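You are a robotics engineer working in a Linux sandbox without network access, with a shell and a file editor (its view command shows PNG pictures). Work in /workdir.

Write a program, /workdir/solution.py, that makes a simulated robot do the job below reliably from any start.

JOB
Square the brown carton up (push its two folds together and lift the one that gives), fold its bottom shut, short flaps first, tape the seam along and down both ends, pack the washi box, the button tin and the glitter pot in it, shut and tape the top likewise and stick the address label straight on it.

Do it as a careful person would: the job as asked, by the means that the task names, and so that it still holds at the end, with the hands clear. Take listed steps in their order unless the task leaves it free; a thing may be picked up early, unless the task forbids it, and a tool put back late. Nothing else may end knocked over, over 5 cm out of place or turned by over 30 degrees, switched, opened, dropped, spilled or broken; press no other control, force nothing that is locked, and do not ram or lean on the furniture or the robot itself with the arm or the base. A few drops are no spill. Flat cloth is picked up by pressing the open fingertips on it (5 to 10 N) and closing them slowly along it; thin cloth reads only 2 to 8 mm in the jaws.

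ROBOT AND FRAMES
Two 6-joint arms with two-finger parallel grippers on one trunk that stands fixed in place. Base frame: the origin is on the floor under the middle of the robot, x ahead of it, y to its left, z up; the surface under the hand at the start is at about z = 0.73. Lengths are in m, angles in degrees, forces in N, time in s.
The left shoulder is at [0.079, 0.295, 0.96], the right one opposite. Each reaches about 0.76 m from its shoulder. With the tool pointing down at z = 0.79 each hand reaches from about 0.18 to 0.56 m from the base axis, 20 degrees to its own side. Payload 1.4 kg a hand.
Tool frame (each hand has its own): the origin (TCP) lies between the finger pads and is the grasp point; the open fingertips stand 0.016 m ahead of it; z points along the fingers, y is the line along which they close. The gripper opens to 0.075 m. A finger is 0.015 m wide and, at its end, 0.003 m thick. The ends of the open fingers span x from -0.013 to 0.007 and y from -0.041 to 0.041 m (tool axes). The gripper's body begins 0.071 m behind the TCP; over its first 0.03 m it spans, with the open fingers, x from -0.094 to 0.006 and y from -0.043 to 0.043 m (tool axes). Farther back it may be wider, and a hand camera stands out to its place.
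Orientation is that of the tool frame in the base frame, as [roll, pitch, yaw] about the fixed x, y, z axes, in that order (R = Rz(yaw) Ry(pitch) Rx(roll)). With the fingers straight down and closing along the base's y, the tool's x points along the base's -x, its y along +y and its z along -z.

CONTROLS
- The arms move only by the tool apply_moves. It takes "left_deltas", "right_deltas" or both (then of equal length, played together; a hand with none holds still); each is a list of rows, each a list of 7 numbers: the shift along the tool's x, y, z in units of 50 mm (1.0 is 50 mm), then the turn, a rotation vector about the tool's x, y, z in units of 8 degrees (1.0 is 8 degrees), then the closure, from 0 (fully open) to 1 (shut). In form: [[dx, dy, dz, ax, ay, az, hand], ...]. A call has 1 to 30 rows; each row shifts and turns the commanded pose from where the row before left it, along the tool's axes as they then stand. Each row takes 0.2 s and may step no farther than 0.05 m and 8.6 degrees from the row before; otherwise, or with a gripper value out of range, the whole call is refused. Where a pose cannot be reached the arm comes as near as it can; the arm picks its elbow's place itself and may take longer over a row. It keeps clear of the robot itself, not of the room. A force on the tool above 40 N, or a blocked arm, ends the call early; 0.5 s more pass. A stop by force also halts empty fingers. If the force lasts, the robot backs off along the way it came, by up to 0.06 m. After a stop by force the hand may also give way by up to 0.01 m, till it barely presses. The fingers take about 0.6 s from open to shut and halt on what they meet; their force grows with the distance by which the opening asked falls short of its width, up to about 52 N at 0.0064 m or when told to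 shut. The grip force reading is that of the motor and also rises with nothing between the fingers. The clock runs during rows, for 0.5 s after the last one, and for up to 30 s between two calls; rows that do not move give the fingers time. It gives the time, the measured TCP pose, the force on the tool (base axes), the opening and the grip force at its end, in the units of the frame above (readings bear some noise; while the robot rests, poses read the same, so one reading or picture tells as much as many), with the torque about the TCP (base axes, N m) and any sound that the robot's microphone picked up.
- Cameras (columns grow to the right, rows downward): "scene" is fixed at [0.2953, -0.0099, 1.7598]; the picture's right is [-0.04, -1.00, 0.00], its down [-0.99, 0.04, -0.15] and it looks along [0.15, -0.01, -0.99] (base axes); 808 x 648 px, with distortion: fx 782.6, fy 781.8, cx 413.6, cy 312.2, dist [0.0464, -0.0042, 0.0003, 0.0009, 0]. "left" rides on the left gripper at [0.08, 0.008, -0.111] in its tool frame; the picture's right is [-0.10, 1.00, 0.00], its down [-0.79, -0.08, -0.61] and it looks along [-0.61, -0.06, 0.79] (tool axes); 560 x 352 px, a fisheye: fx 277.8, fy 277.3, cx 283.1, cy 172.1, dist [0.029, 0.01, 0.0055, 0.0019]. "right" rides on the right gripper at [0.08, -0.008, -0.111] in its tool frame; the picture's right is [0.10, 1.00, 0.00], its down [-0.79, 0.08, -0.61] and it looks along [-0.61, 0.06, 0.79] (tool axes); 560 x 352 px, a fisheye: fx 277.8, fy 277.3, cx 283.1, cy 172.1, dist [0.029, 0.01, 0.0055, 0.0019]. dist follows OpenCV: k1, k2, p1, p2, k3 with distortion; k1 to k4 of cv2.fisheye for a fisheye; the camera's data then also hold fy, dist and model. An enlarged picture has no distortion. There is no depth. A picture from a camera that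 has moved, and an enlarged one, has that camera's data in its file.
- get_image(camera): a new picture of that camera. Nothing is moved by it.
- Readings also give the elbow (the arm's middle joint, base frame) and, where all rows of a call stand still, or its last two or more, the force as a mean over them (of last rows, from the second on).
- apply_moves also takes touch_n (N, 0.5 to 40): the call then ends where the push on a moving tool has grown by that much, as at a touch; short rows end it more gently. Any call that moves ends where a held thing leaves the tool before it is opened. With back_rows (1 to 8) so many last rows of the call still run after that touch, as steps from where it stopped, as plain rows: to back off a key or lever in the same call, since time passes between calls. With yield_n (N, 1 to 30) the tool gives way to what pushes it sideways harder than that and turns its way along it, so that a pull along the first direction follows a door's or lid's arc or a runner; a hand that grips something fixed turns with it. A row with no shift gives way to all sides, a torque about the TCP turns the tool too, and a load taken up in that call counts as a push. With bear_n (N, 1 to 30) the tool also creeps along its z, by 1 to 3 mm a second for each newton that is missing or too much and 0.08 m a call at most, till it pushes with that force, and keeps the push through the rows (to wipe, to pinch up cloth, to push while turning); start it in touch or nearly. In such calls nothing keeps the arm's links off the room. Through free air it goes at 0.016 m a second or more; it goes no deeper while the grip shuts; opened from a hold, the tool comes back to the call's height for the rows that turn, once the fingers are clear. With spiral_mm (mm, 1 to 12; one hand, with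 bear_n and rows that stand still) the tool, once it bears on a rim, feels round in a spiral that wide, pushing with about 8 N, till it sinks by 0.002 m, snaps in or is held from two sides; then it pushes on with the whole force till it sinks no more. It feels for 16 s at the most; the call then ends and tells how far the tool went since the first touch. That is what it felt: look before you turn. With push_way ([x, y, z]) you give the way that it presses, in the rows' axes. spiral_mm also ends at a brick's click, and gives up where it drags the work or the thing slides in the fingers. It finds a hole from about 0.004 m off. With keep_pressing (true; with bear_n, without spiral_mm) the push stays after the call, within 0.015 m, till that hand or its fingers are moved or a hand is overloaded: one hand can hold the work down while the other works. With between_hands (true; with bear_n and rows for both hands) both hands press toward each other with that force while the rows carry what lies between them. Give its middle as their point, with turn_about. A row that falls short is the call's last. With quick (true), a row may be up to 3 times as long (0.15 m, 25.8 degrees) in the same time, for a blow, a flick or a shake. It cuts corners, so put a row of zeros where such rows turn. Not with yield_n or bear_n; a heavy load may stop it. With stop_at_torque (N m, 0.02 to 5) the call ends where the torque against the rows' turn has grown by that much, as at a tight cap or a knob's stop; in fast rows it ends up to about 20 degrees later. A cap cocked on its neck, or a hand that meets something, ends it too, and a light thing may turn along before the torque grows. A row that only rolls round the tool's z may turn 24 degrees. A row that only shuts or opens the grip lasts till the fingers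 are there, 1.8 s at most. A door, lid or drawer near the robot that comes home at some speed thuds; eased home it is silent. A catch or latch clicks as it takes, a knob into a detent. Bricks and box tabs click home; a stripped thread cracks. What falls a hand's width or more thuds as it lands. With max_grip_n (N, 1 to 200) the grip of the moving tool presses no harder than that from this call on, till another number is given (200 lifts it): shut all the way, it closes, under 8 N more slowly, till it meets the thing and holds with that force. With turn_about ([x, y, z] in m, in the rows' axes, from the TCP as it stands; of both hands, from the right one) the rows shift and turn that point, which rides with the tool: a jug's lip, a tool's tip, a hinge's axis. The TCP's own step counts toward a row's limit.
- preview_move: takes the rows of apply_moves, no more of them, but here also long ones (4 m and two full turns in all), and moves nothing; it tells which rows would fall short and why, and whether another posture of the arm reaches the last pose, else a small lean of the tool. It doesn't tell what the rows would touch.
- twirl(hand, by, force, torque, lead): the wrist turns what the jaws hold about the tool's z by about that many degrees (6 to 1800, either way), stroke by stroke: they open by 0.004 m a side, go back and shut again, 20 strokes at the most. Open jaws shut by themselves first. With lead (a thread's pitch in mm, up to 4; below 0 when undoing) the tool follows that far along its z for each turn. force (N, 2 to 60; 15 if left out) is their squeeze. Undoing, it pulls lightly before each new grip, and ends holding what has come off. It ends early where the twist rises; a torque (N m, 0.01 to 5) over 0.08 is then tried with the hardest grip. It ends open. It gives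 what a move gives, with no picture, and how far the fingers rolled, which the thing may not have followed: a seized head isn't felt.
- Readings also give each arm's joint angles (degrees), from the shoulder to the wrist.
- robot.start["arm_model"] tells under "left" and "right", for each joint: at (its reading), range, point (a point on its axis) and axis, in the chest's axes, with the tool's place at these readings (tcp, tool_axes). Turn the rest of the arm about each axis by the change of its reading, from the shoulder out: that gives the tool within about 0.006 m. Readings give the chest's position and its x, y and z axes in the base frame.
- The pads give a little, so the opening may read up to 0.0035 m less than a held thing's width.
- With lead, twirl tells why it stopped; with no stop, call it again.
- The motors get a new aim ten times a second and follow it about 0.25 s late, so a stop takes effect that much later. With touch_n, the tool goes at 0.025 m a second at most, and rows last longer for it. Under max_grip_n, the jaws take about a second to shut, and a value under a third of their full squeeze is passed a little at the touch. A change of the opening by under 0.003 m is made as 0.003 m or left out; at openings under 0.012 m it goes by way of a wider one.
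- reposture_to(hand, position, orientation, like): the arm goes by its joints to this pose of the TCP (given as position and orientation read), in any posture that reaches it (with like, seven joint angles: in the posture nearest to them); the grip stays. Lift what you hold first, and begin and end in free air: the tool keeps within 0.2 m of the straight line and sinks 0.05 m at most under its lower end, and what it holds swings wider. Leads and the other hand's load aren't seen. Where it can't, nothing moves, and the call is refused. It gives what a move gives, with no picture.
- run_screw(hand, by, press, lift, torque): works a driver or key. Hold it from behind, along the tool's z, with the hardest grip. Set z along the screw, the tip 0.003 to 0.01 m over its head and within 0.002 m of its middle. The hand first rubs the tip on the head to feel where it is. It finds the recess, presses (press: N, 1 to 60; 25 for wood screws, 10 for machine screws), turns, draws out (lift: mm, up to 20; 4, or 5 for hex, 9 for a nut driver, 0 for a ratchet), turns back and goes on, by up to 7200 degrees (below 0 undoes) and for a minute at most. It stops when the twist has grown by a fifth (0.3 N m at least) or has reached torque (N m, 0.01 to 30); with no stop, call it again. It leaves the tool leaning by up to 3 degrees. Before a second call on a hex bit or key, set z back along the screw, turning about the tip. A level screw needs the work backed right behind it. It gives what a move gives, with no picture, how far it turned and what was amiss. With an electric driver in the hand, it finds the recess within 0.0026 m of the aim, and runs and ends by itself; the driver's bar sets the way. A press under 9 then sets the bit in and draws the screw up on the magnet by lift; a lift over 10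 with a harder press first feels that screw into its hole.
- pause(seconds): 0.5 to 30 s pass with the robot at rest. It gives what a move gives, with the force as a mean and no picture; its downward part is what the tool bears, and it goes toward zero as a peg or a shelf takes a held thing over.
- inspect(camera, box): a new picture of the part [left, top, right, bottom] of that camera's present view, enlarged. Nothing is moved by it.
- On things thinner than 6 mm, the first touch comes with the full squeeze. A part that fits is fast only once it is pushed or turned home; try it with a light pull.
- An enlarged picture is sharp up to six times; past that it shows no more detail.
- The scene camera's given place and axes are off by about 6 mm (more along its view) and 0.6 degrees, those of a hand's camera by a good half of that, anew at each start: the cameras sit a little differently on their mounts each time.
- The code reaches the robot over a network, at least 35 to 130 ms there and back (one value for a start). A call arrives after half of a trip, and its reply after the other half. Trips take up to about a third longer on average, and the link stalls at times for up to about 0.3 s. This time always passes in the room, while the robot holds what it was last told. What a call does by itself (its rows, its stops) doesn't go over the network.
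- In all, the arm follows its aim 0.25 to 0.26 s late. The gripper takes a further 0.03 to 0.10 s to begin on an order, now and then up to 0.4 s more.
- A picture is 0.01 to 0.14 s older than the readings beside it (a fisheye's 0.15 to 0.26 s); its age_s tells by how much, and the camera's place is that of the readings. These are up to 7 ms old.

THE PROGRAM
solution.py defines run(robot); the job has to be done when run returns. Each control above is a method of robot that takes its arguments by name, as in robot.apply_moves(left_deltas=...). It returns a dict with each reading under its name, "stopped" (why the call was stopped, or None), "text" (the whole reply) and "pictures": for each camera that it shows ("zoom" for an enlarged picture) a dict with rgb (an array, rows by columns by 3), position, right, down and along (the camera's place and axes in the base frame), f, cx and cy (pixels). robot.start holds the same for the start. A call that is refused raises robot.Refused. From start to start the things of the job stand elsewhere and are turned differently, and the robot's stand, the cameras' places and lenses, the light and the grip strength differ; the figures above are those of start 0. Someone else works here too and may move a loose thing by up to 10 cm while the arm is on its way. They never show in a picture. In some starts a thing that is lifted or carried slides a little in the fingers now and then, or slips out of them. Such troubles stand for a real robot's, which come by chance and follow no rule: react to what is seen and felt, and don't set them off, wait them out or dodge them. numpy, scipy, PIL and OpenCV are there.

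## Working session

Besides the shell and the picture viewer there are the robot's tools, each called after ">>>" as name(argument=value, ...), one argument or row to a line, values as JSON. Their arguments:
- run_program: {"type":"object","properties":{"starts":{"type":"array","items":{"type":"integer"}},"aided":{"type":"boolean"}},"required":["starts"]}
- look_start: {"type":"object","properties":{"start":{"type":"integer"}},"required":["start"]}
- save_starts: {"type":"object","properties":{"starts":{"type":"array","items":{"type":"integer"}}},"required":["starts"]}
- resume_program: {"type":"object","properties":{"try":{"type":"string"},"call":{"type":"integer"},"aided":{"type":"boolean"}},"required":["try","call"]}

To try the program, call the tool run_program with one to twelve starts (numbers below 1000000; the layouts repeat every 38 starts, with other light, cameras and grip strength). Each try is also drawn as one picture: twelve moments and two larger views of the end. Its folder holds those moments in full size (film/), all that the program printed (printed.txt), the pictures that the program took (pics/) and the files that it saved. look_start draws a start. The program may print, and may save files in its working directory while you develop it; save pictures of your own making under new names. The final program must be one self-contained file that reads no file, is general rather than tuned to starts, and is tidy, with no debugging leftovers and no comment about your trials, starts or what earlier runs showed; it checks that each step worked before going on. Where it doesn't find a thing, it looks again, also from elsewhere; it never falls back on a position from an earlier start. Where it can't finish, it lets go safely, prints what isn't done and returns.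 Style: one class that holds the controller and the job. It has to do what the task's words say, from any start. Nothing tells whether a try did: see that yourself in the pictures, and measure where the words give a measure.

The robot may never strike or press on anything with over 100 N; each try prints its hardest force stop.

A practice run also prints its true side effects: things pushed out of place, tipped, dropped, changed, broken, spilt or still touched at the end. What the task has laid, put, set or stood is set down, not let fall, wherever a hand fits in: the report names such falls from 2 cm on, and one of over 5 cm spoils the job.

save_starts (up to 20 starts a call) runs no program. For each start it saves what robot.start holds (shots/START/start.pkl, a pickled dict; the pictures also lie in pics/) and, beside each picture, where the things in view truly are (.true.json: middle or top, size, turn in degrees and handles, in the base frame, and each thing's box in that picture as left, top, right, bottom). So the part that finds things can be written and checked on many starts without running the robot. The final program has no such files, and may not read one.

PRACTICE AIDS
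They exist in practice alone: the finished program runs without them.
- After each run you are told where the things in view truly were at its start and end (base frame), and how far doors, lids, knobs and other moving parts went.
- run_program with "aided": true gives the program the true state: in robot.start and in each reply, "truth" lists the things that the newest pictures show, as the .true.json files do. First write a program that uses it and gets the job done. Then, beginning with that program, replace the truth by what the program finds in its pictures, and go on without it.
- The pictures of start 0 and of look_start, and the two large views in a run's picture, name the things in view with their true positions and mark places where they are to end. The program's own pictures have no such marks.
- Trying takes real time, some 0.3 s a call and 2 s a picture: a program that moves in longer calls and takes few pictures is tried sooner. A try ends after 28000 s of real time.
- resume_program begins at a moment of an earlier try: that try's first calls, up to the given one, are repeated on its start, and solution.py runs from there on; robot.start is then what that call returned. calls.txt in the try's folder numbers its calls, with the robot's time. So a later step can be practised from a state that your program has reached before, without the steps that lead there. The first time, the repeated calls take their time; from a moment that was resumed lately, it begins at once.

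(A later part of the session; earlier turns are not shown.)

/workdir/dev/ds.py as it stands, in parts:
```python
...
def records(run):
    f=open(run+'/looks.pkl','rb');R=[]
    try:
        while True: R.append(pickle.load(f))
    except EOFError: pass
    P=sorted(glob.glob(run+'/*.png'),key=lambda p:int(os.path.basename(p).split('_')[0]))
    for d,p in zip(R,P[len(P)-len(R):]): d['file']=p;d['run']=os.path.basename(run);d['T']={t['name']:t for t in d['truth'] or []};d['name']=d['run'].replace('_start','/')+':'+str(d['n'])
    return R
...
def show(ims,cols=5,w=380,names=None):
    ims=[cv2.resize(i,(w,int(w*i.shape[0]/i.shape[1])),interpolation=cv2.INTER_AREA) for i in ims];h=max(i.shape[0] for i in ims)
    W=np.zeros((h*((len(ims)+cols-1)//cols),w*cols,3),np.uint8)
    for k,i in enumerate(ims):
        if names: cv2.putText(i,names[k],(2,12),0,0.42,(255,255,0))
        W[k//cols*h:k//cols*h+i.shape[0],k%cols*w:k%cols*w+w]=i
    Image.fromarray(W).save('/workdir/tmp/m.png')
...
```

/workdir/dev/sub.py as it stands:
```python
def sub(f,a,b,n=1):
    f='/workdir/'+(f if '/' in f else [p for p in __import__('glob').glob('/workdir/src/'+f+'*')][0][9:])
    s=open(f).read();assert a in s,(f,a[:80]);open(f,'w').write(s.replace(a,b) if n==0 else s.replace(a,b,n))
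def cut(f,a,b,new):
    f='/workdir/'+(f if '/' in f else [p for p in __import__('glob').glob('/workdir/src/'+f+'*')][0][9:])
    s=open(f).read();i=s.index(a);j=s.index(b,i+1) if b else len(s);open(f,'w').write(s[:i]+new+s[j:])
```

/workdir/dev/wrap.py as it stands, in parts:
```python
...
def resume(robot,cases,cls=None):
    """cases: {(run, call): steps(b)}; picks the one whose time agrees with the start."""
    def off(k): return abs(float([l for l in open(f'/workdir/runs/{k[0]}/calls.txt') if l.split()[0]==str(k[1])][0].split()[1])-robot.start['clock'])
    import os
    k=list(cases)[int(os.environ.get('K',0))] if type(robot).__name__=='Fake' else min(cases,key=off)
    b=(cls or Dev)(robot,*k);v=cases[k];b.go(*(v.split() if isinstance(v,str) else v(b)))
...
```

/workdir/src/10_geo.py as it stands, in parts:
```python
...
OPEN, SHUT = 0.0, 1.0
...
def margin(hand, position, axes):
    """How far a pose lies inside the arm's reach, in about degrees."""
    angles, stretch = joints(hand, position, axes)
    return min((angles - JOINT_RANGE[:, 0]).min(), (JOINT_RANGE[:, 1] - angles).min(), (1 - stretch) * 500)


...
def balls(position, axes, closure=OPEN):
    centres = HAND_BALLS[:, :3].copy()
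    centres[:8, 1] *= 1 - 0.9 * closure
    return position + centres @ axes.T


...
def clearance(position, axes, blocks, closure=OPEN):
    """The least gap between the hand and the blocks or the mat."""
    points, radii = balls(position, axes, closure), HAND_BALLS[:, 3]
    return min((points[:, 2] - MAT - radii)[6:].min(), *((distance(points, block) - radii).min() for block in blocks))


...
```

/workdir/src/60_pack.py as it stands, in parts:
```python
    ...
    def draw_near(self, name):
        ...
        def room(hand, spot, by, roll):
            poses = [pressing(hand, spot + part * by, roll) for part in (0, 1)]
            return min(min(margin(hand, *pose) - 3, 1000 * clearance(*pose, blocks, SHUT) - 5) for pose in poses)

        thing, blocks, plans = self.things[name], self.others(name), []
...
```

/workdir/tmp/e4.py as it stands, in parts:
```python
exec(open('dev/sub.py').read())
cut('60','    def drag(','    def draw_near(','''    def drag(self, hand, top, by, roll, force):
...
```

```bash
cd /workdir && cat dev/dragplot.py; cat dev/mk2.sh; cat tmp/full.py; ls runs | tail -15; ls src; cat dev/ds.py
```

```text
exec(open('/workdir/dev/lay.py').read())
import sys,time
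from multiprocessing import Pool
def px(p): return (int(200-(p[1]-0.12)*400),int(340-(p[0]-0.05)*400))
def box(im,b,c):
    P=[px(b.top+turn(Z,b.yaw)@[i*b.size[0]/2,j*b.size[1]/2,0]) for i,j in((1,1),(1,-1),(-1,-1),(-1,1))];cv2.polylines(im,[np.array(P)],True,c,1)
def one(a):
    s,d,seed=a;im=np.full((345,400,3),255,np.uint8)
    p=Packer.__new__(Packer);p.things=dict(d['things']);p.place=d['place'];p.yaw=15;p.edge=d['edge'];p.label=d['label'];D=[];p.drag=lambda *a:D.append(a)
    p.things['carton']=Block(np.array([p.place[0],-0.34,.907]),0,(.177,.237,.1))
    if seed:
        r=np.random.default_rng(seed*100+s);n=list(GOODS)[r.integers(3)];t=p.things[n]
        for _ in range(50):
            m=p.resting(t._replace(yaw=t.yaw+r.uniform(-25,25)),t.top+turn(Z,r.uniform(0,360))@X*r.uniform(.03,.1))
            if min(distance(m.top,b) for b in p.others(n))>m.size[0]/2+.01: p.things[n]=m;break
    for b in p.things.values(): box(im,b,(0,0,0))
    box(im,feeder_parts(*p.label)[0],(150,150,150));cv2.circle(im,px(BASE['left']),int(.48*400),(0,160,0));cv2.circle(im,px(BASE['right']),int(.48*400),(0,160,0));cv2.line(im,px([p.edge,1]),px([p.edge,-1]),(0,0,0))
    o=f"{s:2d}/{seed} ";t0=time.time()
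    while rest:=[n for n in GOODS if n in p.things]:
        n=next((n for n in rest if p.best_reach(n,p.things[n])[0]>=1),rest[-1]);o+=n[0]+':'
        for _ in range(7):
            t=p.things[n];w,y,l,h=p.best_reach(n,t)
            if w>=1: break
            try: p.draw_near(n)
            except RuntimeError: break
            h,spot,by,roll,_=D[-1];ax=turn(Z,t.yaw)@X;ax*=np.sign(ax@by)
            p.things[n]=p.resting(t._replace(yaw=t.yaw+200*np.cross(ax,by)[2]),t.top+.7*by);o+=h[0].upper()+str(roll//90);cv2.arrowedLine(im,px(t.top),px(p.things[n].top),(0,0,255));box(im,p.things[n],(255,0,0))
        o+=f"{h[0]}{w:.0f} "+'FAIL '*(int(w<1))
        if w>0 and p.free_spot(h,n,l)[0] is None: o+='NOSPOT'
        del p.things[n]
    cv2.putText(im,o,(5,338),0,.5,(0,0,0));return im,o,len(D)
seed=int(sys.argv[1]);L=[int(a) for a in sys.argv[2:]]
R=Pool(2).map(one,[(*a,seed) for a in layouts() if a[0] in L or not L]);print('\n'.join(o for _,o,k in R if k or 'FAIL' in o or 'NOSP' in o))
I=[i for i,o,k in R if k or 'FAIL' in o][:12];I+=[I[0]*0]*(-len(I)%4)
cv2.imwrite('/workdir/tmp/m.png',np.vstack([np.hstack(I[i:i+4]) for i in range(0,len(I),4)]))
#!/bin/bash
cd /workdir; cat src/[1-8]*.py dev/wrap.py - > solution.py; python3 dev/dry2.py
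def run(robot):
    b=Dev(robot);b.go(*b.onward('prepare'))
136_start200
136_start213
137_start175
138_start175
138_start184
138_start186
138_start193
138_start196
138_start201
138_start202
138_start203
138_start204
138_start213
138_start218
138_start225
10_geo.py
15_vis.py
16_fit.py
20_ctl.py
30_see.py
40_carton.py
50_tape.py
60_pack.py
70_label.py
80_job.py
90_run.py
# dataset access: for d in looks('076*','find_carton'): d['camera'] (developed), d['T'] (truth by name)
import sys,glob,pickle,os,json,time
sys.path.insert(0,'/workdir/dev');import cam
from PIL import Image
for _f in sorted(glob.glob('/workdir/src/1*.py')): exec(open(_f).read())
np.set_printoptions(precision=3,suppress=True,linewidth=200)
def records(run):
    f=open(run+'/looks.pkl','rb');R=[]
    try:
        while True: R.append(pickle.load(f))
    except EOFError: pass
    P=sorted(glob.glob(run+'/*.png'),key=lambda p:int(os.path.basename(p).split('_')[0]))
    for d,p in zip(R,P[len(P)-len(R):]): d['file']=p;d['run']=os.path.basename(run);d['T']={t['name']:t for t in d['truth'] or []};d['name']=d['run'].replace('_start','/')+':'+str(d['n'])
    return R
def looks(pattern='*',by=None):
    for run in sorted(glob.glob('/workdir/data/'+pattern)):
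        R=records(run);W={}
        for d in R:
            if by and not any(b in list(dict.fromkeys(d['by']))[:2] for b in by.split()): continue
            k=d['cam']
            if k not in W: W[k]=(d.get('wood') or {}).get(k)
            if W[k] is None: W[k]=table_tint(cam.load(R[0]['file'] if k=='scene' else f'{run}/000_{k}.png'))
            c=cam.load(d['file']);c['position']=c['position']-(d.get('eye_error') if k=='scene' and d.get('eye_error') is not None else 0);c['tints']=tints(c['rgb'])-W[k];d['camera']=c
            yield d
def draw(c,parts,color=(0,255,0),im=None):
    im=c['rgb'].copy() if im is None else im
    for p in parts: cv2.polylines(im,[cv2.convexHull((project(c,p)*16).astype(np.int32))],True,color,1,cv2.LINE_AA,4)
    return im
def crop(im,c,parts,pad=25):
    u=project(c,np.vstack(parts));m=(u.min(0)+u.max(0))/2;h=(u.max(0)-u.min(0)).max()/2+pad
    return cv2.getRectSubPix(im,(int(2*h),int(2*h)),tuple(map(float,m)))
def show(ims,cols=5,w=380,names=None):
    ims=[cv2.resize(i,(w,int(w*i.shape[0]/i.shape[1])),interpolation=cv2.INTER_AREA) for i in ims];h=max(i.shape[0] for i in ims)
    W=np.zeros((h*((len(ims)+cols-1)//cols),w*cols,3),np.uint8)
    for k,i in enumerate(ims):
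        if names: cv2.putText(i,names[k],(2,12),0,0.42,(255,255,0))
        W[k//cols*h:k//cols*h+i.shape[0],k%cols*w:k%cols*w+w]=i
    Image.fromarray(W).save('/workdir/tmp/m.png')
def true_rim(T,z):
    c=[];ref=T['brown carton inside']['top'] if 'brown carton inside' in T else None
    if 'brown carton inside' in T: t=T['brown carton inside'];c=[(np.array(t['top']),t['yaw'])]
    W={n:np.array(t['centre']) for n,t in T.items() if n=='brown carton' or n.startswith('brown') and(n.endswith('wall') or n.endswith('flap'))}
    if ref is None: ref=np.mean(list(W.values()),0)
    for n,t in T.items():
        if n=='brown carton': yaw=t['yaw'];d=0.0817*turn(Z,yaw)@Y
        elif n.startswith('brown') and n.endswith('wall'):
            v=np.array(t['centre'])-t['pivot'];yaw=np.degrees(np.arctan2(v[1],v[0]));d=turn(Z,yaw)@Y*(0.0817 if 'back' in n else 0.1117);yaw+=0 if 'back' in n else 90
        else: continue
        c.append((min((np.array(t['centre'])+k*d for k in(1,-1)),key=lambda p:np.linalg.norm((p-ref)[:2])),yaw))
    if not c: return np.full(3,np.nan),np.nan
    return np.r_[np.mean([p for p,_ in c],0)[:2],z],wrap(c[0][1]+90,180)
def overlay(c,parts,col=(0,255,0),im=None):
    im=c['rgb'].copy() if im is None else im;im[cv2.morphologyEx(render(c,parts),cv2.MORPH_GRADIENT,np.ones((2,2)))>0]=col;return im
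def board(d):
    t=d['all']['address label'];return [cuboid(np.r_[t['centre'][:2],MAT]+turn(Z,t['yaw'])@[0,-0.072,0],t['yaw'],(.2,.35,.006))]
def shot(s,k='scene'):
    c=cam.load(f'/workdir/shots/{s}/pics/000_{k}.png');c['tints']=tints(c['rgb'])-table_tint(c)
    return c,{t['name']:t for q in('left','right','scene') for t in json.load(open(f'/workdir/shots/{s}/pics/000_{q}.true.json'))['things']},{t['name'] for t in json.load(open(f'/workdir/shots/{s}/pics/000_{k}.true.json'))['things']}
def states(run):
    f=open(glob.glob(f'/workdir/runs/{run}/state.pkl')[0],'rb');R={}
    try:
        while True: n,d,r=pickle.load(f);d['now']=r;R[n]=d
    except EOFError: pass
    return R
def rpose(r,h): return np.array(r[h+'_position']),Rotation.from_euler('xyz',r[h+'_orientation'],degrees=True).as_matrix()
mm=lambda v:np.round(np.array(v)*1000).astype(int)
```

```bash
cd /workdir && export OMP_NUM_THREADS=1 && cp -r src src_ctx22 && python3 - <<'E'
exec(open('dev/sub.py').read())
sub('60',"""            return min(min(margin(hand, *pose) - 3, 1000 * clearance(*pose, blocks, SHUT) - 5) for pose in poses)
""","""            return min(min(margin(hand, *pose) - 3, 1000 * clearance(*pose, blocks, SHUT) - 5,
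                           1000 * (balls(*pose, SHUT)[6:, 2].min() - spot[2]) - 16) for pose in poses)
""")
E
time python3 dev/dragplot.py 0; python3 dev/dragplot.py 1; dev/lg2 138_start213 500 545 200
```

```text
 3/0 b:l6 g:l17 w:L0l16 
 4/0 b:r6 g:l16 w:L1r14 
23/0 g:l12 b:L-1l6 w:L-1l9 
24/0 b:l13 g:l13 w:L1r15 
27/0 b:l4 g:l16 w:L0l15 
28/0 b:l13 g:l16 w:L1r13 
30/0 b:l12 g:l17 w:L0l17 
33/0 b:l6 g:l17 w:L0l15 
34/0 b:l13 g:l17 w:L0l17 
35/0 b:l12 g:l17 w:L1l8 
 3/1 g:l17 b:L-1l6 w:L0l16 
 4/1 b:r6 g:l16 w:L1r14 
23/1 g:l12 b:L-1l12 w:L1L0L0l10 
24/1 b:l13 g:l10 w:L1r15 
27/1 b:l3 g:l16 w:L0l15 
28/1 b:l13 g:l17 w:L1r13 
30/1 b:l17 g:l17 w:L0l17 
33/1 g:l9 b:L0l12 w:L0l15 
34/1 b:l17 g:l17 w:L0l17 
35/1 b:l6 g:l17 w:L1l8 
500 934 set_down:mo r [427 -273 754] e [0 1 3] [0 0 0] F [-2 -1 10] o 51 m 42 
501 935 set_down:gr r [429 -272 753] e [2 2 3] [1 -1 0] F [-1 -1 6] o 64 m 42 
wall 88 B [98,92,90,90] T [0,0,1,-1] [0.451,-0.345,0.738] 89.0 90
502 936 set_down:sh r [429 -274 803] e [2 1 -3] [1 -1 0] F [1 0 -3] o 64 m 41 
503 939 put_in:mo r [446 -292 939] e [4 2 -4] [1 -1 -1] F [0 0 -1] o 64 m 11 
504 942 park:sw r [8 -596 1040] e [0 0 0] [1 -1 -1] F [0 -2 2] o 64 m 32 
505 inspect scene [251, 188, 791, 648]
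carton T [450 -342] -1 90 [0 0 0 0] err [-1 3] -0.3
506 inspect scene [46, 132, 626, 625]
thing button scene [431 -279] 0.82 err [1 1 -9] 2
507 950 travel:sw r [451 -375 962] e [-2 0 -1] [1 -1 -1] F [-4 -1 -2] o 75 m 27 
508 950 travel:mo r [447 -375 948] e [-6 0 2] [0 1 0] F [0 0 1] o 75 m 27 
509 pause 0.5
510 get_image right
thing button fishe [420 -273] 0.26 err [-10 7 -1] 2
packed button tin True
511 958 park:sw r [3 -594 1041] e [-5 2 1] [1 1 1] F [0 -2 2] o 75 m 32 
512 inspect scene [24, 0, 584, 475]
label [570 68] 120 0.66 err [0 -4 0] -0.4
513 inspect scene [91, 0, 585, 419]
thing washi scene [745 168] 0.89 err [0 -4 0] 1 
514 inspect scene [245, 188, 786, 648]
carton T [450 -342] -1 90 [0 0 0 0] err [-1 3] 0.1
draw near washi box [745 168 764] -62
drag left [733 192 764] [-120 0 0] 0 6
515 965 travel:sw l [730 190 888] e [-2 -2 -2] [0 1 0] F [-7 2 0] o 0 m 7 
516 966 travel:mo l [728 190 791] e [-5 -1 -3] [0 2 0] F [0 0 2] o 0 m 21 
517 967 drag:tr l [733 190 792] e [1 -2 -2] [0 0 0] F [-2 0 0] o 0 m 22 
518 968 drag:sh l [734 191 777] e [1 -1 1] [0 0 0] F [-5 1 3] o 0 m 23 
519 969 plant:sh l [735 190 775] e [3 -1 2] [0 -1 0] F [-9 2 2] o 0 m 23 
520 970 plant:sh l [737 191 774] e [5 -1 4] [0 -2 0] F [-8 0 3] o 0 m 23 
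521 971 plant:sh l [739 190 774] e [6 -1 7] [0 -2 0] F [-8 1 4] o 0 m 23 
522 975 drag:mo l [613 189 768] e [0 -2 -6] [0 0 0] F [-9 2 0] o 0 m 16 
523 976 drag:mo l [613 190 822] e [0 -1 -3] [0 0 0] F [7 -2 0] o 0 m 29 
524 977 rise:li l [622 188 892] e [10 -4 7] [-1 -3 0] F [-8 2 -1] o 0 m 11 
525 980 park:sw l [282 285 1040] e [2 -3 0] [0 0 -1] F [0 0 2] o 0 m 25 
526 inspect scene [92, 0, 585, 419]
thing washi scene [745 169] 0.89 err [0 -4 0] 
527 inspect scene [245, 188, 786, 648]
carton T [450 -342] -1 90 [0 0 0 0] err [-1 3] -0.2
draw near washi box [745 169 764] -64
drag left [733 193 764] [-120 0 0] 0 6
528 987 travel:sw l [726 196 883] e [-7 3 -6] [0 1 1] F [-8 2 -1] o 0 m 6 
529 988 travel:mo l [728 194 791] e [-5 1 -3] [0 2 0] F [-1 0 1] o 0 m 21 
530 990 drag:tr l [735 193 794] e [2 0 0] [0 0 0] F [2 0 2] o 0 m 21 
531 990 drag:sh l [735 193 775] e [1 -1 -1] [0 0 0] F [-10 1 2] o 0 m 22 
532 991 plant:sh l [737 192 776] e [4 -2 3] [0 -1 0] F [0 1 2] o 0 m 22 
533 992 plant:sh l [739 191 774] e [5 -2 4] [0 -1 0] F [-2 1 3] o 0 m 22 
534 993 plant:sh l [741 191 774] e [7 -2 7] [0 -2 0] F [0 1 4] o 0 m 22 
535 994 plant:sh l [743 191 774] e [9 -3 10] [0 -2 0] F [0 0 4] o 0 m 22 
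536 998 drag:mo l [615 190 768] e [1 -4 -6] [0 0 -1] F [-1 -1 0] o 0 m 15 
537 999 drag:mo l [614 191 819] e [1 -2 -5] [0 0 0] F [4 0 -1] o 0 m 27 
538 1000 rise:li l [623 189 890] e [10 -4 4] [0 -2 0] F [-9 2 -2] o 0 m 10 
539 1003 park:sw l [283 287 1039] e [3 -1 -1] [0 0 -1] F [1 0 1] o 0 m 25 
540 inspect scene [91, 0, 584, 419]
thing washi scene [746 171] 0.89 err [0 -4 0] 1 
541 inspect scene [246, 188, 787, 648]
carton T [450 -342] -1 90 [0 0 0 0] err [-1 3] -0.2
draw near washi box [746 171 764] -64
drag left [734 195 764] [-120 0 0] 0 6
542 1010 travel:sw l [731 196 879] e [-3 1 -10] [0 2 0] F [-2 0 -1] o 0 m 5 
543 1012 travel:mo l [732 196 793] e [-2 1 -1] [0 1 0] F [0 0 2] o 0 m 20 
544 1012 drag:tr l [736 195 792] e [1 -1 -2] [0 0 0] F [3 0 0] o 0 m 22 
545 1013 drag:sh l [734 194 777] e [0 -1 1] [0 0 0] F [0 0 2] o 0 m 23 
real	1m37.373s
user	2m31.565s
sys	0m0.368s
```

```bash
cd /workdir && cat dev/wrap.py; cat dev/lg2; cat dev/sm
```

```text
# ---------------------------------------------------------------- dev
import pickle, glob, copy
np.set_printoptions(precision=3,suppress=True,linewidth=220)
Gun.__reduce__=Block.__reduce__=lambda g:(tuple,(list(g),))
class Proxy:
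    def __init__(s,robot,dev): s._r=robot;s._d=dev;s.start=robot.start;s.Refused=robot.Refused
    def __getattr__(s,k):
        f=getattr(s._r,k)
        def call(**kw):
            r=f(**kw);s._d.n+=1;s._d.after(k,kw,r);s._d.save();return r
        return call
SKIP={'robot','now','f','sf','n','start'}
class Dev(Packer):
    aided=True
    def __init__(s,robot,run=None,call=0,old=False):
        s.n=call;ME[:]=[s];s._lf=open('looks.pkl','wb');s.f=open('log.txt','w');s.sf=open('state.pkl','wb');s.truth={};s.watch=True
        for t in robot.start.get('truth',[]): s.truth[t['name']]=t
        Packer.__init__(s,Proxy(robot,s))
        if run:
            f=open(glob.glob(f'/workdir/runs/{run}/state.pkl')[0],'rb');now=s.truth
            if 1:
                try:
                    while True:
                        n,d,r=pickle.load(f)
                        if n==call: s.__dict__.update(d);st=r
                except EOFError: pass
            if hasattr(s,'things'): s.things={n:Block(*q) for n,q in s.things.items()}
            for k in('gun','gun_rest','gun_home'):
                g=getattr(s,k,None)
                if g: setattr(s,k,gun_at(*g[0][:2],*g[1:]))
            s.truth.update(now if type(robot).__name__!='Fake' else {})
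            if type(robot).__name__=='Fake': robot.set(s.aim);s.now=dict(robot.r)
    def save(s):
        pickle.dump((s.n,{k:({n:tuple(q) for n,q in v.items()} if k=='things' else v) for k,v in s.__dict__.items() if k not in SKIP and not k.startswith('_') and not callable(v)},{k:v for k,v in s.now.items() if k not in('pictures','text','truth','arm_model')}),s.sf);s.sf.flush()
    def log(s,*a): print(*a,file=s.f,flush=True)
    def after(s,name,kw,r):
        for t in r.get('truth',[]): s.truth[t['name']]=t
        s._last=r.get('truth',[])
        if name in('get_image','inspect') and not s.fake(): s.note(name,kw,r)
        if name=='reposture_to': return s.log(f'{s.n:3d} {name}',r['text'][:150].replace('\n',' '))
        if name!='apply_moves': return s.log(f'{s.n:3d} {name}',*[v for v in kw.values()])
        import sys
        f=sys._getframe(2)
        while f.f_code.co_name in('play','move','swing','shift','grip','trim','through','lift'): last=f.f_code.co_name;f=f.f_back
        s.now=r
        for h in HANDS:
            if h+'_deltas' not in kw: continue
            p,R=s.pose(h);t=p+R@s.pivot[h];a=s.goal[h]
            s.log(f"{s.n:3d} {r['clock']:.0f} {f.f_code.co_name[:9]}:{last[:2]} {h[0]}",np.round(t*1000).astype(int),'e',np.round((t-a[0]-a[1]@s.pivot[h])*1000).astype(int),np.round(turn_vector(R@a[1].T)).astype(int),'F',np.round(r[h+'_contact_force']).astype(int),'o',round(r[h+'_opening']*1000),'m',round(margin(h,*s.aim[h])),r['stopped'] or '',*[f'{k[:70]}:{str(v)[:90]}' for k,v in r.items() if k not in('stopped','text','clock','truth','pictures','arm_model') and not k.startswith(('left_','right_','chest')) and 'allow' not in k and 'so far' not in k])
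        if s.watch and 'truth' in r: s.angles()
    def angles(s):
        T=s.truth;n=lambda k:round(T.get('brown carton '+k,{}).get('now',-999));t=T.get('brown carton',{})
        line=' '.join(map(str,['      wall',n('left wall'),'B',[n(k+' bottom flap') for k in('left','right','front','back')],'T',[n(k+' top flap') for k in('left','right','front','back')],T.get('brown carton inside',{}).get('top'),t.get('yaw'),t.get('tilt')])).replace(', ',',')
        if line!=getattr(s,'_line',''): s.log(line);s._line=line
    def fake(s): return type(s.robot._r).__name__=='Fake'
    def note(s,name,kw,r):
        import sys
        f=sys._getframe(2);names=[]
        while f and len(names)<6: names.append(f.f_code.co_name);f=f.f_back
        names=[n for n in names if n not in('look','glance','call','after','<lambda>','views','search')]
        pickle.dump(dict(n=s.n,by=names,cam=kw.get('camera'),kind=name,truth=r.get('truth'),all=copy.deepcopy(s.truth),pose={h:s.pose(h) for h in HANDS},opening={h:s.now[h+'_opening'] for h in HANDS},
            **{k:getattr(s,k,None) for k in('middle','yaw','place','gun','level','flaps','hold','wood','eye_error','label')},things={n:tuple(q) for n,q in s.things.items()}),s._lf);s._lf.flush()
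    def true_rim(s,z):
        c=[];T={t['name']:t for t in s._last};ref=s.truth['brown carton inside']['top'] if 'brown carton inside' in T else None
        if 'brown carton inside' in T: t=T['brown carton inside'];c=[(np.array(t['top']),t['yaw'])]
        W={n:np.array(t['centre']) for n,t in T.items() if n=='brown carton' or n.startswith('brown') and(n.endswith('wall') or n.endswith('flap'))}
        if ref is None: ref=np.mean(list(W.values()),0)
        for n,t in T.items():
            if n=='brown carton': yaw=t['yaw'];d=0.0817*turn(Z,yaw)@Y
            elif n.startswith('brown') and n.endswith('wall'):
                v=np.array(t['centre'])-t['pivot'];yaw=np.degrees(np.arctan2(v[1],v[0]));d=turn(Z,yaw)@Y*(0.0817 if 'back' in n else 0.1117);yaw+=0 if 'back' in n else 90
            else: continue
            c.append((min((np.array(t['centre'])+k*d for k in(1,-1)),key=lambda p:np.linalg.norm((p-ref)[:2])),yaw))
        if not c:
            for n,t in T.items():
                if n.endswith('flap') and('front' in n or 'back' in n) and t['pivot'][2]>z-0.02:
                    v=np.array(t['centre'])-t['pivot'];d=unit(v*[1,1,0]);c.append((np.array(t['pivot'])+0.0817*d,np.degrees(np.arctan2(d[1],d[0]))+90))
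        y0=c[0][1];return np.r_[np.mean([p for p,_ in c],0)[:2],z],wrap(y0+np.mean([wrap(y-y0,180) for _,y in c])+90,180)
    def seen(s): return {t['name']:t for t in getattr(s,'_last',[])}
    def find_carton(s,*levels):
        if s.fake():
            s.park();c=s.look();first=not hasattr(s,'level');s.level=levels[-1] if levels else s.level;t=s.truth.get('brown carton',{'centre':[.45,-.1],'yaw':-90})
            if s.level==LYING: s.middle,s.yaw=(np.r_[t['centre'][:2],TABLE],t['yaw']+90) if not hasattr(s,'_slid') else (s._slid,0)
            else: s.middle=np.r_[(s.place if levels==(LYING,UPENDED) else s.things['carton'].top)[:2],s.level]
            s.shear=90;s.flaps=np.array([60,60,60,60.]) if hasattr(s,'_folded') else np.array([60,60,0,0.])*hasattr(s,'_short');s.things['carton']=carton_block(s.middle,s.yaw,s.shear,s.flaps);return c
        c=Packer.find_carton(s,*levels);T=s.seen();e=''
        try:
            if s.level==LYING: t=T['brown carton'];m,y=np.array(t['centre']),t['yaw']+90
            else: m,y=s.true_rim(s.level)
            e=f'err {mm(s.middle-m)[:2]} {wrap(s.yaw-y,180):.1f}'
        except Exception: pass
        s.log('      carton',{LYING:'L',UPENDED:'B',UPRIGHT:'T'}[s.level],mm(s.middle)[:2],round(s.yaw),round(s.shear),s.flaps.astype(int),e);s.angles();return c
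    def slide_flat(s,p): Packer.slide_flat(s,p);s._slid=p
    def fold_near_flap_first(s): Packer.fold_near_flap_first(s);s._folded=1
    def turn_over(s,*a): Packer.turn_over(s,*a);s.__dict__.pop('_folded',0);s.__dict__.pop('_short',0)
    def fold_flaps(s): Packer.fold_flaps(s);setattr(s,'_short' if abs(s.yaw)<45 else '_folded',1)
    def slide(s,place,by):
        a=Packer.slide(s,place,by)
        if s.fake(): s.yaw=wrap(s.yaw+a,180)
        return a
    def calibrate(s):
        Packer.calibrate(s);s.log('      eye',mm(s.eye_error),'edge',s.edge)
        if s.fake(): s.eye_error*=0
    def roll_up_end(s):
        try: return Packer.roll_up_end(s)
        except InterruptedError:
            if s.fake(): return -0.125
            raise
    def insist(s,what,step,*a):
        def st():
            try: step()
            except InterruptedError as e: s.log('      trouble',what,str(e)[:70]);raise
        Packer.insist(s,what,st,*a)
    def half_taped(s):
        COVER.clear();r=Packer.half_taped(s) or s.fake();s.log('      taped',r,COVER,mm(s.track));return r
    def find_label(s):
        if s.fake(): t=s.truth['address label'];s.search=lambda *a:(np.r_[t['centre'][:2],LABEL_HEIGHT],t['yaw'])
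        Packer.find_label(s);t=s.seen().get('address label');s.log('      label',mm(s.label[0])[:2],round(s.label[1]),Q,*(('err',mm(s.label[0]-t['centre']),round(wrap(s.label[1]-t['yaw']),1)) if t else ()))
    def find_thing(s,n):
        if s.fake():
            if not hasattr(s,'place'): t=s.truth[n];s.things[n]=Block(np.r_[t['centre'][:2],MAT+GOODS[n][2]],t['yaw'],GOODS[n])
        else: Packer.find_thing(s,n)
    def is_packed(s,n):
        r=Packer.is_packed(s,n) or s.fake();s.log('      packed',n,r);return r
    def drag(s,h,top,by,*a): s._by=by;s.log('      drag',h,mm(top),mm(by),*a);Packer.drag(s,h,top,by,*a)
    def draw_near(s,name,*a):
        s.log('      draw near',name,mm(s.things[name].top),round(s.things[name].yaw));Packer.draw_near(s,name,*a)
        if s.fake(): t=s.things[name];s.things[name]=s.resting(t,t.top+.7*s._by);print('draw',name,mm(s.things[name].top))
    def plan_label(s,*a):
        r=Packer.plan_label(s,*a);t=(r[0][0],*map(int,r[0][1:]),mm(r[1])[:2],np.round(r[2]));s.log('      label plan',*t)
        if s.fake(): print('label',*t)
        return r
    def recover(s): s.log('      recover');Packer.recover(s)
    def go(s,*steps):
        try:
            for k in steps: getattr(s,k)() if isinstance(k,str) else k()
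            s.park()
        except (RuntimeError,InterruptedError) as e: print('STOP',str(e)[:100]);s.recover()
        except Exception as e:
            import traceback;s.log(traceback.format_exc());print('CRASH',repr(e)[:150],traceback.extract_tb(e.__traceback__)[-1][1:3])
    def onward(s,first):
        A='prepare open_carton close_bottom turn_carton_over pack_goods close_top stick_label put_gun_back'.split();return A[A.index(first):]
def resume(robot,cases,cls=None):
    """cases: {(run, call): steps(b)}; picks the one whose time agrees with the start."""
    def off(k): return abs(float([l for l in open(f'/workdir/runs/{k[0]}/calls.txt') if l.split()[0]==str(k[1])][0].split()[1])-robot.start['clock'])
    import os
    k=list(cases)[int(os.environ.get('K',0))] if type(robot).__name__=='Fake' else min(cases,key=off)
    b=(cls or Dev)(robot,*k);v=cases[k];b.go(*(v.split() if isinstance(v,str) else v(b)))
mm=lambda v:np.round(np.array(v)*1000).astype(int)
Q=0;COVER=[];ME=[]
def _wrap():
    g=globals();f0,f1,f2,f3=fit_solids,fit_thing,fit_label,tape_cover
    def solids(*a): r=f0(*a);g['Q']=round(float(r[1]),2);return r
    def thing(c,n,near,reach,*a):
        s=ME[0]
        if s.fake(): return s.things[n]
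        b=f1(c,n,near,reach,*a);t=s.seen().get(n);s.log('      thing',n[:6],c.get('model','scene')[:5],b and mm(b.top)[:2],Q,*(('err',b and mm(b.top-t['centre']-GOODS[n][2]/2*Z),b and n[0]=='w' and round(wrap(b.yaw-t['yaw'],180)) or '',t.get('tilt') or '') if t else ()));return b
    def label(c,m,y):
        s=ME[0]
        if s.fake(): return m[0],y
        r=f2(c,m,y);m=m[0];t=s.seen().get('address label');s.log('      LABEL',r and (mm(r[0]-m)[:2],round(r[1]-y,1)),Q,*(('true',mm(t['centre']-m),round(wrap(t['yaw']-y,180),1),t.get('tilt')) if t else ()));return r
    def held(c,m,y,l,f=fit_held_carton):
        s=ME[0]
        if s.fake(): return m,y
        r=f(c,m,y,l);e=''
        try: t=s.true_rim(l);e=f'err {mm(r[0]-t[0])[:2]} {wrap(r[1]-t[1],180):.1f}'
        except Exception: pass
        s.log('      held',mm(r[0]-m)[:2],round(r[1]-y,1),e);return r
    g['fit_held_carton']=held
    def gun(c,e,f=fit_gun):
        s=ME[0]
        if s.fake(): t=s.truth.get('red tape gun',{});return e if s.gun_home else gun_at(*t['handles'][0][:2],t['yaw']) if 'handles' in t else gun_at(0.456,-0.455,-21)
        r=f(c,e);t=s.seen().get('red tape gun',{})
        s.log('      gun',*((r.stance,mm(r.handle)[:2],round(r.yaw)) if r else ('None',)),*((('err',mm(r.handle-t['handles'][0]),round(wrap(r.yaw-t['yaw']))) if r else ('true',mm(t['handles'][0]),t['yaw']))+(t.get('tilt'),) if 'handles' in t else ()))
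        if getattr(s,'cheat',0) and 'handles' in t:
            k=t.get('tilt',0);T=gun_at(*t['handles'][0][:2],t['yaw'],'flat' if k<45 else 'flipped' if k>135 else 'on its nose')
            if not r or np.linalg.norm(r.handle-T.handle)>.04 or abs(wrap(r.yaw-T.yaw))>15 or r.stance[:3]!=T.stance[:3]: s.log('      gun CHEAT');return T
        return r
    g['fit_gun']=gun
    def cover(c,p): r=f3(c,p);COVER.append(round(float(r),2));return r
    g.update(fit_solids=solids,fit_thing=thing,fit_label=label,tape_cover=cover)
_wrap()
#!/bin/bash
# dev/lg2 RUN FROM TO [width]
cd /workdir; sed 's/\[ */[/g; s/  */ /g; s/-999/?/g; s/^ //' runs/$1/log.txt | awk -v a=$2 -v b=$3 '$1~/^[0-9]+$/{p=($1>=a&&$1<=b)} p' | cut -c1-${4:-125}
#!/bin/bash
# summary of a run's log: dev/sm 076_start13 [pattern]
cd /workdir; sed 's/\[ */[/g; s/  */ /g; s/-999/?/g; s/array//g; s/np.float64//g' runs/$1/log.txt | grep -E "${2:-^ (carton|trouble|held|eye|gun|taped|thing|packed|recover|draw|label|LABEL)|stopped|out of|leant}" | grep -v "recover:" | cut -c1-${3:-170}
```

```bash
cd /workdir && for r in runs/13[678]_*; do n=$(basename $r); if grep -q " drag " $r/log.txt 2>/dev/null; then echo == $n; dev/sm $n "draw near|  ?drag " 90; fi; done; cat > tmp/r.py <<'E'
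def run(robot): resume(robot,{('138_start213',511):'pack_goods'})
E
dev/mk2.sh < tmp/r.py | tail -3
```

```text
== 138_start175
 draw near button tin [695 95 768] 0
 drag left [695 95 768] [-35 61 0] -90 6
 draw near washi box [746 177 764] -63
 drag left [734 202 764] [-120 0 0] 0 6
== 138_start186
 draw near washi box [613 150 764] -94
 drag left [615 177 764] [-66 24 0] 0 6
 draw near washi box [615 149 764] -94
 drag left [613 122 764] [-70 0 0] 0 6
 draw near washi box [616 149 764] -93
 drag left [617 176 764] [-66 24 0] 0 6
 draw near washi box [613 149 764] -95
 drag left [611 122 764] [-70 0 0] 0 6
 draw near washi box [613 149 764] -95
 drag left [611 122 764] [-70 0 0] 0 6
 draw near washi box [614 149 764] -94
 drag left [616 176 764] [-66 24 0] 0 6
 draw near washi box [615 149 764] -95
 drag left [613 122 764] [-70 0 0] 0 6
 draw near washi box [616 148 764] -95
 drag left [614 121 764] [-70 0 0] 0 6
 draw near washi box [585 157 764] 73
 drag left [593 183 764] [-35 61 0] 0 6
== 138_start193
 draw near washi box [684 235 764] -48
 drag left [665 255 764] [-66 -24 0] 0 6
== 138_start213
 drag right [615 -526 784] [-215 52 0] 0 16
 draw near button tin [694 88 768] 0
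 drag left [694 88 768] [-60 104 0] -90 6
 draw near washi box [745 168 764] -62
 drag left [733 192 764] [-120 0 0] 0 6
 draw near washi box [745 169 764] -64
 drag left [733 193 764] [-120 0 0] 0 6
 draw near washi box [746 171 764] -64
 drag left [734 195 764] [-120 0 0] 0 6
 draw near washi box [747 171 764] -64
 drag left [735 196 764] [-120 0 0] 0 6
 draw near washi box [747 172 764] -64
 drag left [735 196 764] [-120 0 0] 0 6
 draw near washi box [748 173 764] -66
 drag left [737 198 764] [-120 0 0] 0 6
 draw near washi box [748 173 764] -65
 drag left [737 198 764] [-120 0 0] 0 6
 draw near washi box [749 174 764] -65
 drag left [737 198 764] [-120 0 0] 0 6
 draw near washi box [750 174 764] -66
 drag left [739 199 764] [-120 0 0] 0 6
 draw near washi box [751 176 764] -67
 drag left [740 200 764] [-120 0 0] 0 6
 draw near washi box [752 175 764] -67
 drag left [741 200 764] [-120 0 0] 0 6
 draw near washi box [753 177 764] -67
 drag left [742 201 764] [-120 0 0] 0 6
 draw near washi box [753 176 764] -67
 drag left [743 201 764] [-120 0 0] 0 6
 draw near washi box [755 177 764] -68
 drag left [744 202 764] [-120 0 0] 0 6
 draw near washi box [755 177 764] -67
 drag left [744 202 764] [-120 0 0] 0 6
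 draw near washi box [756 178 764] -68
 drag left [746 203 764] [-120 0 0] 0 6
== 138_start218
 draw near washi box [660 107 764] 71
 drag left [652 81 764] [-113 -41 0] 90 6
== 138_start225
 draw near washi box [667 211 764] -88
 drag left [666 238 764] [-113 41 0] 90 6
 draw near washi box [568 248 764] -84
 drag left [571 222 764] [35 -61 0] 0 6
dry ok 23 calls 25 s
```

```bash
cd /workdir && grep -n "drag left" runs/138_start186/log.txt | head -12; n=$(grep -A1 "drag left" runs/138_start186/log.txt | sed -n 2p | awk '{print $1}'); dev/lg2 138_start186 $n $((n+135)) 100 | grep -E "drag:mo|plant|drag left|thing" | head -70
```

```text
689:      drag left [615 177 764] [-66  24   0] 0 6
707:      drag left [613 122 764] [-70   0   0] 0 6
725:      drag left [617 176 764] [-66  24   0] 0 6
743:      drag left [611 122 764] [-70   0   0] 0 6
761:      drag left [611 122 764] [-70   0   0] 0 6
779:      drag left [616 176 764] [-66  24   0] 0 6
797:      drag left [613 122 764] [-70   0   0] 0 6
815:      drag left [614 121 764] [-70   0   0] 0 6
833:      drag left [593 183 764] [-35  61   0] 0 6
446 816 plant:sh l [614 178 775] e [-1 1 2] [0 0 0] F [-9 2 7] o 0 m 30 
447 817 plant:sh l [614 179 774] e [-1 1 4] [0 0 0] F [-7 3 9] o 0 m 30 
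448 818 plant:sh l [615 178 773] e [0 1 6] [0 0 0] F [-9 1 12] o 0 m 31 
449 818 plant:sh l [615 179 772] e [0 1 8] [0 0 0] F [-2 1 16] o 0 m 31 
450 821 drag:mo l [553 199 764] e [3 -2 -8] [0 0 0] F [-2 0 0] o 0 m 31 
451 822 drag:mo l [557 199 814] e [7 -2 -8] [-1 -1 0] F [1 -2 -2] o 0 m 21 
thing washi scene [615 149] 0.9 err [-2 0 0] -1 
drag left [613 122 764] [-70 0 0] 0 6
460 836 plant:sh l [613 123 776] e [0 0 3] [0 0 0] F [6 -1 10] o 0 m 19 
461 837 plant:sh l [613 123 775] e [0 1 5] [0 0 0] F [4 -1 12] o 0 m 19 
462 837 plant:sh l [613 123 775] e [0 0 8] [0 0 0] F [-1 0 12] o 0 m 19 
463 838 plant:sh l [612 123 774] e [0 1 10] [0 0 0] F [2 0 16] o 0 m 20 
464 841 drag:mo l [544 123 766] e [2 0 -7] [0 0 0] F [5 -1 -1] o 0 m 17 
465 842 drag:mo l [542 123 820] e [-1 0 -3] [0 0 0] F [10 -3 -1] o 0 m 28 
thing washi scene [616 149] 0.9 err [-2 1 0] 
drag left [617 176 764] [-66 24 0] 0 6
474 855 plant:sh l [621 176 776] e [3 0 3] [0 -1 0] F [-10 2 4] o 0 m 28 
475 856 plant:sh l [621 176 775] e [3 0 5] [0 -1 0] F [-8 2 8] o 0 m 28 
476 857 plant:sh l [621 176 774] e [3 0 7] [0 0 0] F [-4 1 11] o 0 m 28 
477 858 plant:sh l [621 176 773] e [4 0 9] [0 0 0] F [-1 0 15] o 0 m 29 
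478 860 drag:mo l [555 197 765] e [4 -3 -8] [0 -1 0] F [3 -1 1] o 0 m 29 
479 861 drag:mo l [557 195 817] e [5 -5 -6] [0 -1 0] F [2 -1 -2] o 0 m 19 
thing washi scene [613 149] 0.89 err [-2 1 0] 
drag left [611 122 764] [-70 0 0] 0 6
488 875 plant:sh l [613 122 777] e [2 0 4] [0 0 0] F [-1 0 4] o 0 m 20 
489 876 plant:sh l [613 122 776] e [2 0 6] [0 0 0] F [-10 3 7] o 0 m 20 
490 877 plant:sh l [613 122 775] e [2 0 8] [0 0 0] F [-6 2 9] o 0 m 21 
491 877 plant:sh l [614 123 774] e [3 1 10] [0 0 0] F [3 -2 15] o 0 m 21 
492 880 drag:mo l [546 123 770] e [5 1 -4] [0 -1 0] F [-8 4 1] o 0 m 18 
493 881 drag:mo l [541 124 821] e [0 2 -3] [0 0 0] F [7 -2 1] o 0 m 30 
thing washi scene [613 149] 0.9 err [-2 1 0] 
drag left [611 122 764] [-70 0 0] 0 6
502 895 plant:sh l [610 123 776] e [0 1 3] [0 0 0] F [-5 2 6] o 0 m 21 
503 895 plant:sh l [610 123 775] e [-1 1 5] [0 0 0] F [4 -1 13] o 0 m 22 
504 896 plant:sh l [610 123 774] e [0 1 7] [0 0 0] F [3 -1 15] o 0 m 22 
505 897 plant:sh l [610 123 773] e [0 1 9] [0 0 0] F [0 0 18] o 0 m 22 
506 900 drag:mo l [541 121 765] e [0 -1 -8] [0 0 0] F [1 -1 -1] o 0 m 19 
507 901 drag:mo l [539 121 819] e [-1 -1 -4] [0 0 0] F [5 -2 -1] o 0 m 31 
thing washi scene [614 149] 0.9 err [-2 2 0] 1 
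drag left [616 176 764] [-66 24 0] 0 6
516 914 plant:sh l [617 176 776] e [2 0 3] [0 0 0] F [5 -1 8] o 0 m 30 
517 915 plant:sh l [617 176 775] e [1 0 5] [0 0 0] F [4 -1 11] o 0 m 30 
518 916 plant:sh l [617 176 774] e [1 0 7] [0 0 0] F [2 0 13] o 0 m 31 
519 916 plant:sh l [617 176 773] e [1 0 9] [0 0 0] F [0 -1 17] o 0 m 31 
520 919 drag:mo l [549 198 763] e [-1 -2 -10] [0 0 0] F [5 -1 -2] o 0 m 31 
521 920 drag:mo l [557 196 818] e [7 -4 -5] [-1 -1 0] F [0 0 -2] o 0 m 21 
thing washi scene [615 149] 0.9 err [-2 2 0] 
drag left [613 122 764] [-70 0 0] 0 6
530 934 plant:sh l [612 122 776] e [-1 0 3] [0 0 0] F [-10 3 5] o 0 m 20 
531 935 plant:sh l [612 122 775] e [-1 0 5] [0 0 0] F [4 -2 9] o 0 m 20 
532 935 plant:sh l [612 121 774] e [-1 0 7] [0 0 0] F [3 -1 14] o 0 m 20 
533 936 plant:sh l [612 122 774] e [-1 0 10] [0 0 0] F [2 -1 16] o 0 m 21 
534 939 drag:mo l [542 121 765] e [-1 -1 -9] [0 0 0] F [-3 2 -1] o 0 m 18 
535 940 drag:mo l [542 122 819] e [-1 0 -5] [0 0 0] F [8 -3 -1] o 0 m 29 
thing washi scene [616 148] 0.89 err [-3 1 0] 
drag left [614 121 764] [-70 0 0] 0 6
544 954 plant:sh l [613 121 775] e [-1 0 2] [0 0 0] F [5 -1 10] o 0 m 19 
545 954 plant:sh l [613 121 774] e [-1 0 4] [0 0 0] F [3 -1 13] o 0 m 19 
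546 955 plant:sh l [613 122 774] e [-1 1 7] [0 0 0] F [-8 2 13] o 0 m 19 
547 956 plant:sh l [613 121 773] e [-1 0 9] [0 0 0] F [0 1 18] o 0 m 20 
548 959 drag:mo l [547 121 767] e [3 0 -6] [0 0 0] F [-8 3 1] o 0 m 17 
549 960 drag:mo l [542 122 818] e [-2 1 -5] [0 0 0] F [7 -3 0] o 0 m 29 
thing washi scene [585 157] 0.33 err [2 8 -9] -12 90
drag left [593 183 764] [-35 61 0] 0 6
558 973 plant:sh l [596 183 787] e [2 0 14] [0 -1 0] F [0 1 21] o 0 m 30 
559 976 drag:mo l [555 243 778] e [-3 0 -9] [0 1 0] F [8 -2 -1] o 0 m 27 
560 976 drag:mo l [562 244 834] e [4 0 -3] [0 0 0] F [8 -1 0] o 0 m 34 
thing washi scene [598 175] 0.55 err [1 8 -9] -9 90
thing washi fishe [613 130] 0.79 err [16 -37 -9] -8 90
thing washi fishe [612 126] 0.83 err [15 -41 -9] -11 90
```

>>> resume_program(
  try="138_start213",
  call=511,
  aided=true,
)

```text
start 213: the program ran to its end; ended at 1059 s after 61 calls; force stops 0; side effects: none; picture: runs/139_start213/film.png
truly, at the start (base frame, m): brown carton middle [0.484, -0.195, 0.732], turned -90.0 degrees; washi box middle [0.744, 0.171, 0.75], turned 117.0 degrees; brown carton inside top [0.441, -0.195, 0.813], turned -90.0 degrees; button tin middle [0.693, 0.09, 0.752], turned 130.0 degrees; glitter pot middle [0.648, 0.167, 0.761], turned 120.0 degrees; address label middle [0.57, 0.07, 0.811], turned 120.0 degrees; brown carton left bottom flap middle [0.399, -0.165, 0.738], turned to 0.0 degrees (shut 90.0, open 0.0); brown carton front bottom flap middle [0.395, -0.195, 0.732], turned to 0.0 degrees (shut 90.0, open 0.0); label feeder middle [0.547, 0.057, 0.773], turned 120.0 degrees; brown carton left wall middle [0.484, -0.165, 0.738], turned to 2.0 degrees (shut 90.0, open 0.0); brown carton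 back bottom flap middle [0.395, -0.355, 0.741], turned to 0.0 degrees (shut 90.0, open 0.0); brown carton left top flap middle [0.568, -0.165, 0.738], turned to 0.0 degrees (shut 90.0, open 0.0); brown carton front top flap middle [0.572, -0.195, 0.732], turned to 0.0 degrees (shut 90.0, open 0.0); brown carton back wall middle [0.484, -0.355, 0.741], turned to 178.0 degrees (shut 90.0, open 0.0); card mat middle [0.632, 0.106, 0.733], turned 120.0 degrees; brown carton back top flap middle [0.572, -0.355, 0.741], turned to 0.0 degrees (shut 90.0, open 0.0)
truly, at the end (base frame, m): brown carton middle [0.362, -0.342, 0.78], turned 85.0 degrees; washi box middle [0.417, -0.369, 0.753], turned 83.0 degrees; brown carton inside top [0.443, -0.349, 0.738], turned 85.0 degrees; button tin middle [0.427, -0.283, 0.754], turned -177.0 degrees; glitter pot middle [0.489, -0.354, 0.759], turned -77.0 degrees; address label middle [0.57, 0.072, 0.811], turned 120.0 degrees
truly, parts that move: brown carton left bottom flap turns from 90 (shut) to 0 (open) degrees: 0 at the start, 0 to 167.2 on the way, 91.6 at the end; brown carton front bottom flap turns from 90 (shut) to 0 (open) degrees: 0 at the start, -3.1 to 90.6 on the way, 90.4 at the end; brown carton left wall turns from 90 (shut) to 0 (open) degrees: 2 at the start, 2 to 135 on the way, 88.1 at the end; brown carton back bottom flap turns from 90 (shut) to 0 (open) degrees: 0 at the start, -17.4 to 90.4 on the way, 90.2 at the end; brown carton left top flap turns from 90 (shut) to 0 (open) degrees: 0 at the start, -0.3 to 5 on the way, -0.3 at the end; brown carton front top flap turns from 90 (shut) to 0 (open) degrees: 0 at the start, -1.2 to 5.1 on the way, -0.5 at the end; brown carton back wall turns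 from 90 (shut) to 0 (open) degrees: 178 at the start, 45 to 178 on the way, 91.9 at the end; brown carton back top flap turns from 90 (shut) to 0 (open) degrees: 0 at the start, -2 to 1 on the way, -1.1 at the end
```

```bash
cd /workdir && dev/sm 139_start213 | cut -c1-100 | head -20; ls runs/138_start186/pics | sed -n 1,400p | grep -v json | awk -F_ '$1>425 && $1<470' ; cat dev/mont.py; dev/sm 138_start186 "thing washi|label" | head -8
```

```text
 label [570 68] 120 0.66 err [0 -4 0] -0.5
 thing washi scene [745 168] 0.88 err [0 -4 0] -1 
 carton T [450 -342] -1 90 [0 0 0 0] err [-1 3] -0.1
 draw near washi box [745 168 764] -64
 thing washi scene [630 172] 0.77 err [-1 -4 0] 
 carton T [450 -342] -1 90 [0 0 0 0] err [-1 3] -0.2
 thing washi fishe [630 170] 0.98 err [-1 -6 0] 2 
 carton T [450 -341] -1 90 [0 0 0 0] err [-1 3] -0.1
 thing washi fishe [418 -140] 0.94 err [4 1 0] 4 
 carton T [443 -346] -5 90 [0 0 -2 2] err [0 3] 0.3
 thing washi scene [418 -367] 0.88 err [1 2 -9] 1 6
 thing washi fishe [421 -336] 0.71 err [4 33 -1] 5 6
 packed washi box True
426_zoom.png
430_right.png
432_zoom.png
433_zoom.png
434_zoom.png
435_zoom.png
439_left.png
454_zoom.png
458_right.png
461_zoom.png
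465_right.png
import sys,glob,os
from PIL import Image, ImageDraw
# usage: mont.py run pattern [cols] [width]
def last(): return sorted(glob.glob('/workdir/runs/*'),key=lambda p:int(os.path.basename(p).split('_')[0]))[-1]
run=sys.argv[1]
run=last() if run=='L' else glob.glob(f'/workdir/runs/{run}*')[0]
fs=[]
for p in sys.argv[2].split(','): fs+=sorted(glob.glob(f'{run}/{p}'))
cols=int(sys.argv[3]) if len(sys.argv)>3 else 2
w=int(sys.argv[4]) if len(sys.argv)>4 else 700
if len(sys.argv)>5: fs=eval('fs['+sys.argv[5]+']')
ims=[Image.open(f).convert('RGB') for f in fs]
ims=[i.resize((w,int(i.height*w/i.width)),Image.LANCZOS) for i in ims]
rows=[ims[i:i+cols] for i in range(0,len(ims),cols)]
H=sum(max(i.height for i in r) for r in rows)
W=Image.new('RGB',(w*cols,H));y=0;k=0
for r in rows:
    for j,i in enumerate(r):
        W.paste(i,(j*w,y));ImageDraw.Draw(W).text((j*w+3,y+3),os.path.basename(fs[k]),fill=(255,255,0));k+=1
    y+=max(i.height for i in r)
W.save('/workdir/tmp/m.png');print(run,len(fs),W.size)
 label [411 148] 89 0.57 err [-2 -2 0] -0.6
 label [407 149] 90 0.56 err [-6 -1 0] -0.3
 thing washi scene [613 150] 0.89 err [-2 1 0] 
 label [407 149] 89 0.56 err [-6 -1 0] -0.5
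 thing washi scene [613 150] 0.89 err [-2 1 0] -1 
 label [407 150] 89 0.63 err [-6 0 0] -0.5
 thing washi scene [613 151] 0.9 err [-2 2 0] -1 
 label [407 149] 90 0.68 err [-6 -1 0] -0.2
```

```bash
cd /workdir && cat > tmp/v.py <<'E'
exec(open('/workdir/dev/ds.py').read())
R=records('/workdir/data/138_start186');I=[];N=[]
for d in R:
    if d['n'] in range(438,456) or d['n'] in range(549,566):
        if 'find_thing' in d['by'] or 'take' in d['by']: I.append(np.array(Image.open(d['file']).convert('RGB')));N.append(d['name'])
show(I[:4],2,600,N)
E
python3 tmp/v.py; echo ok
```

```text
ok
```

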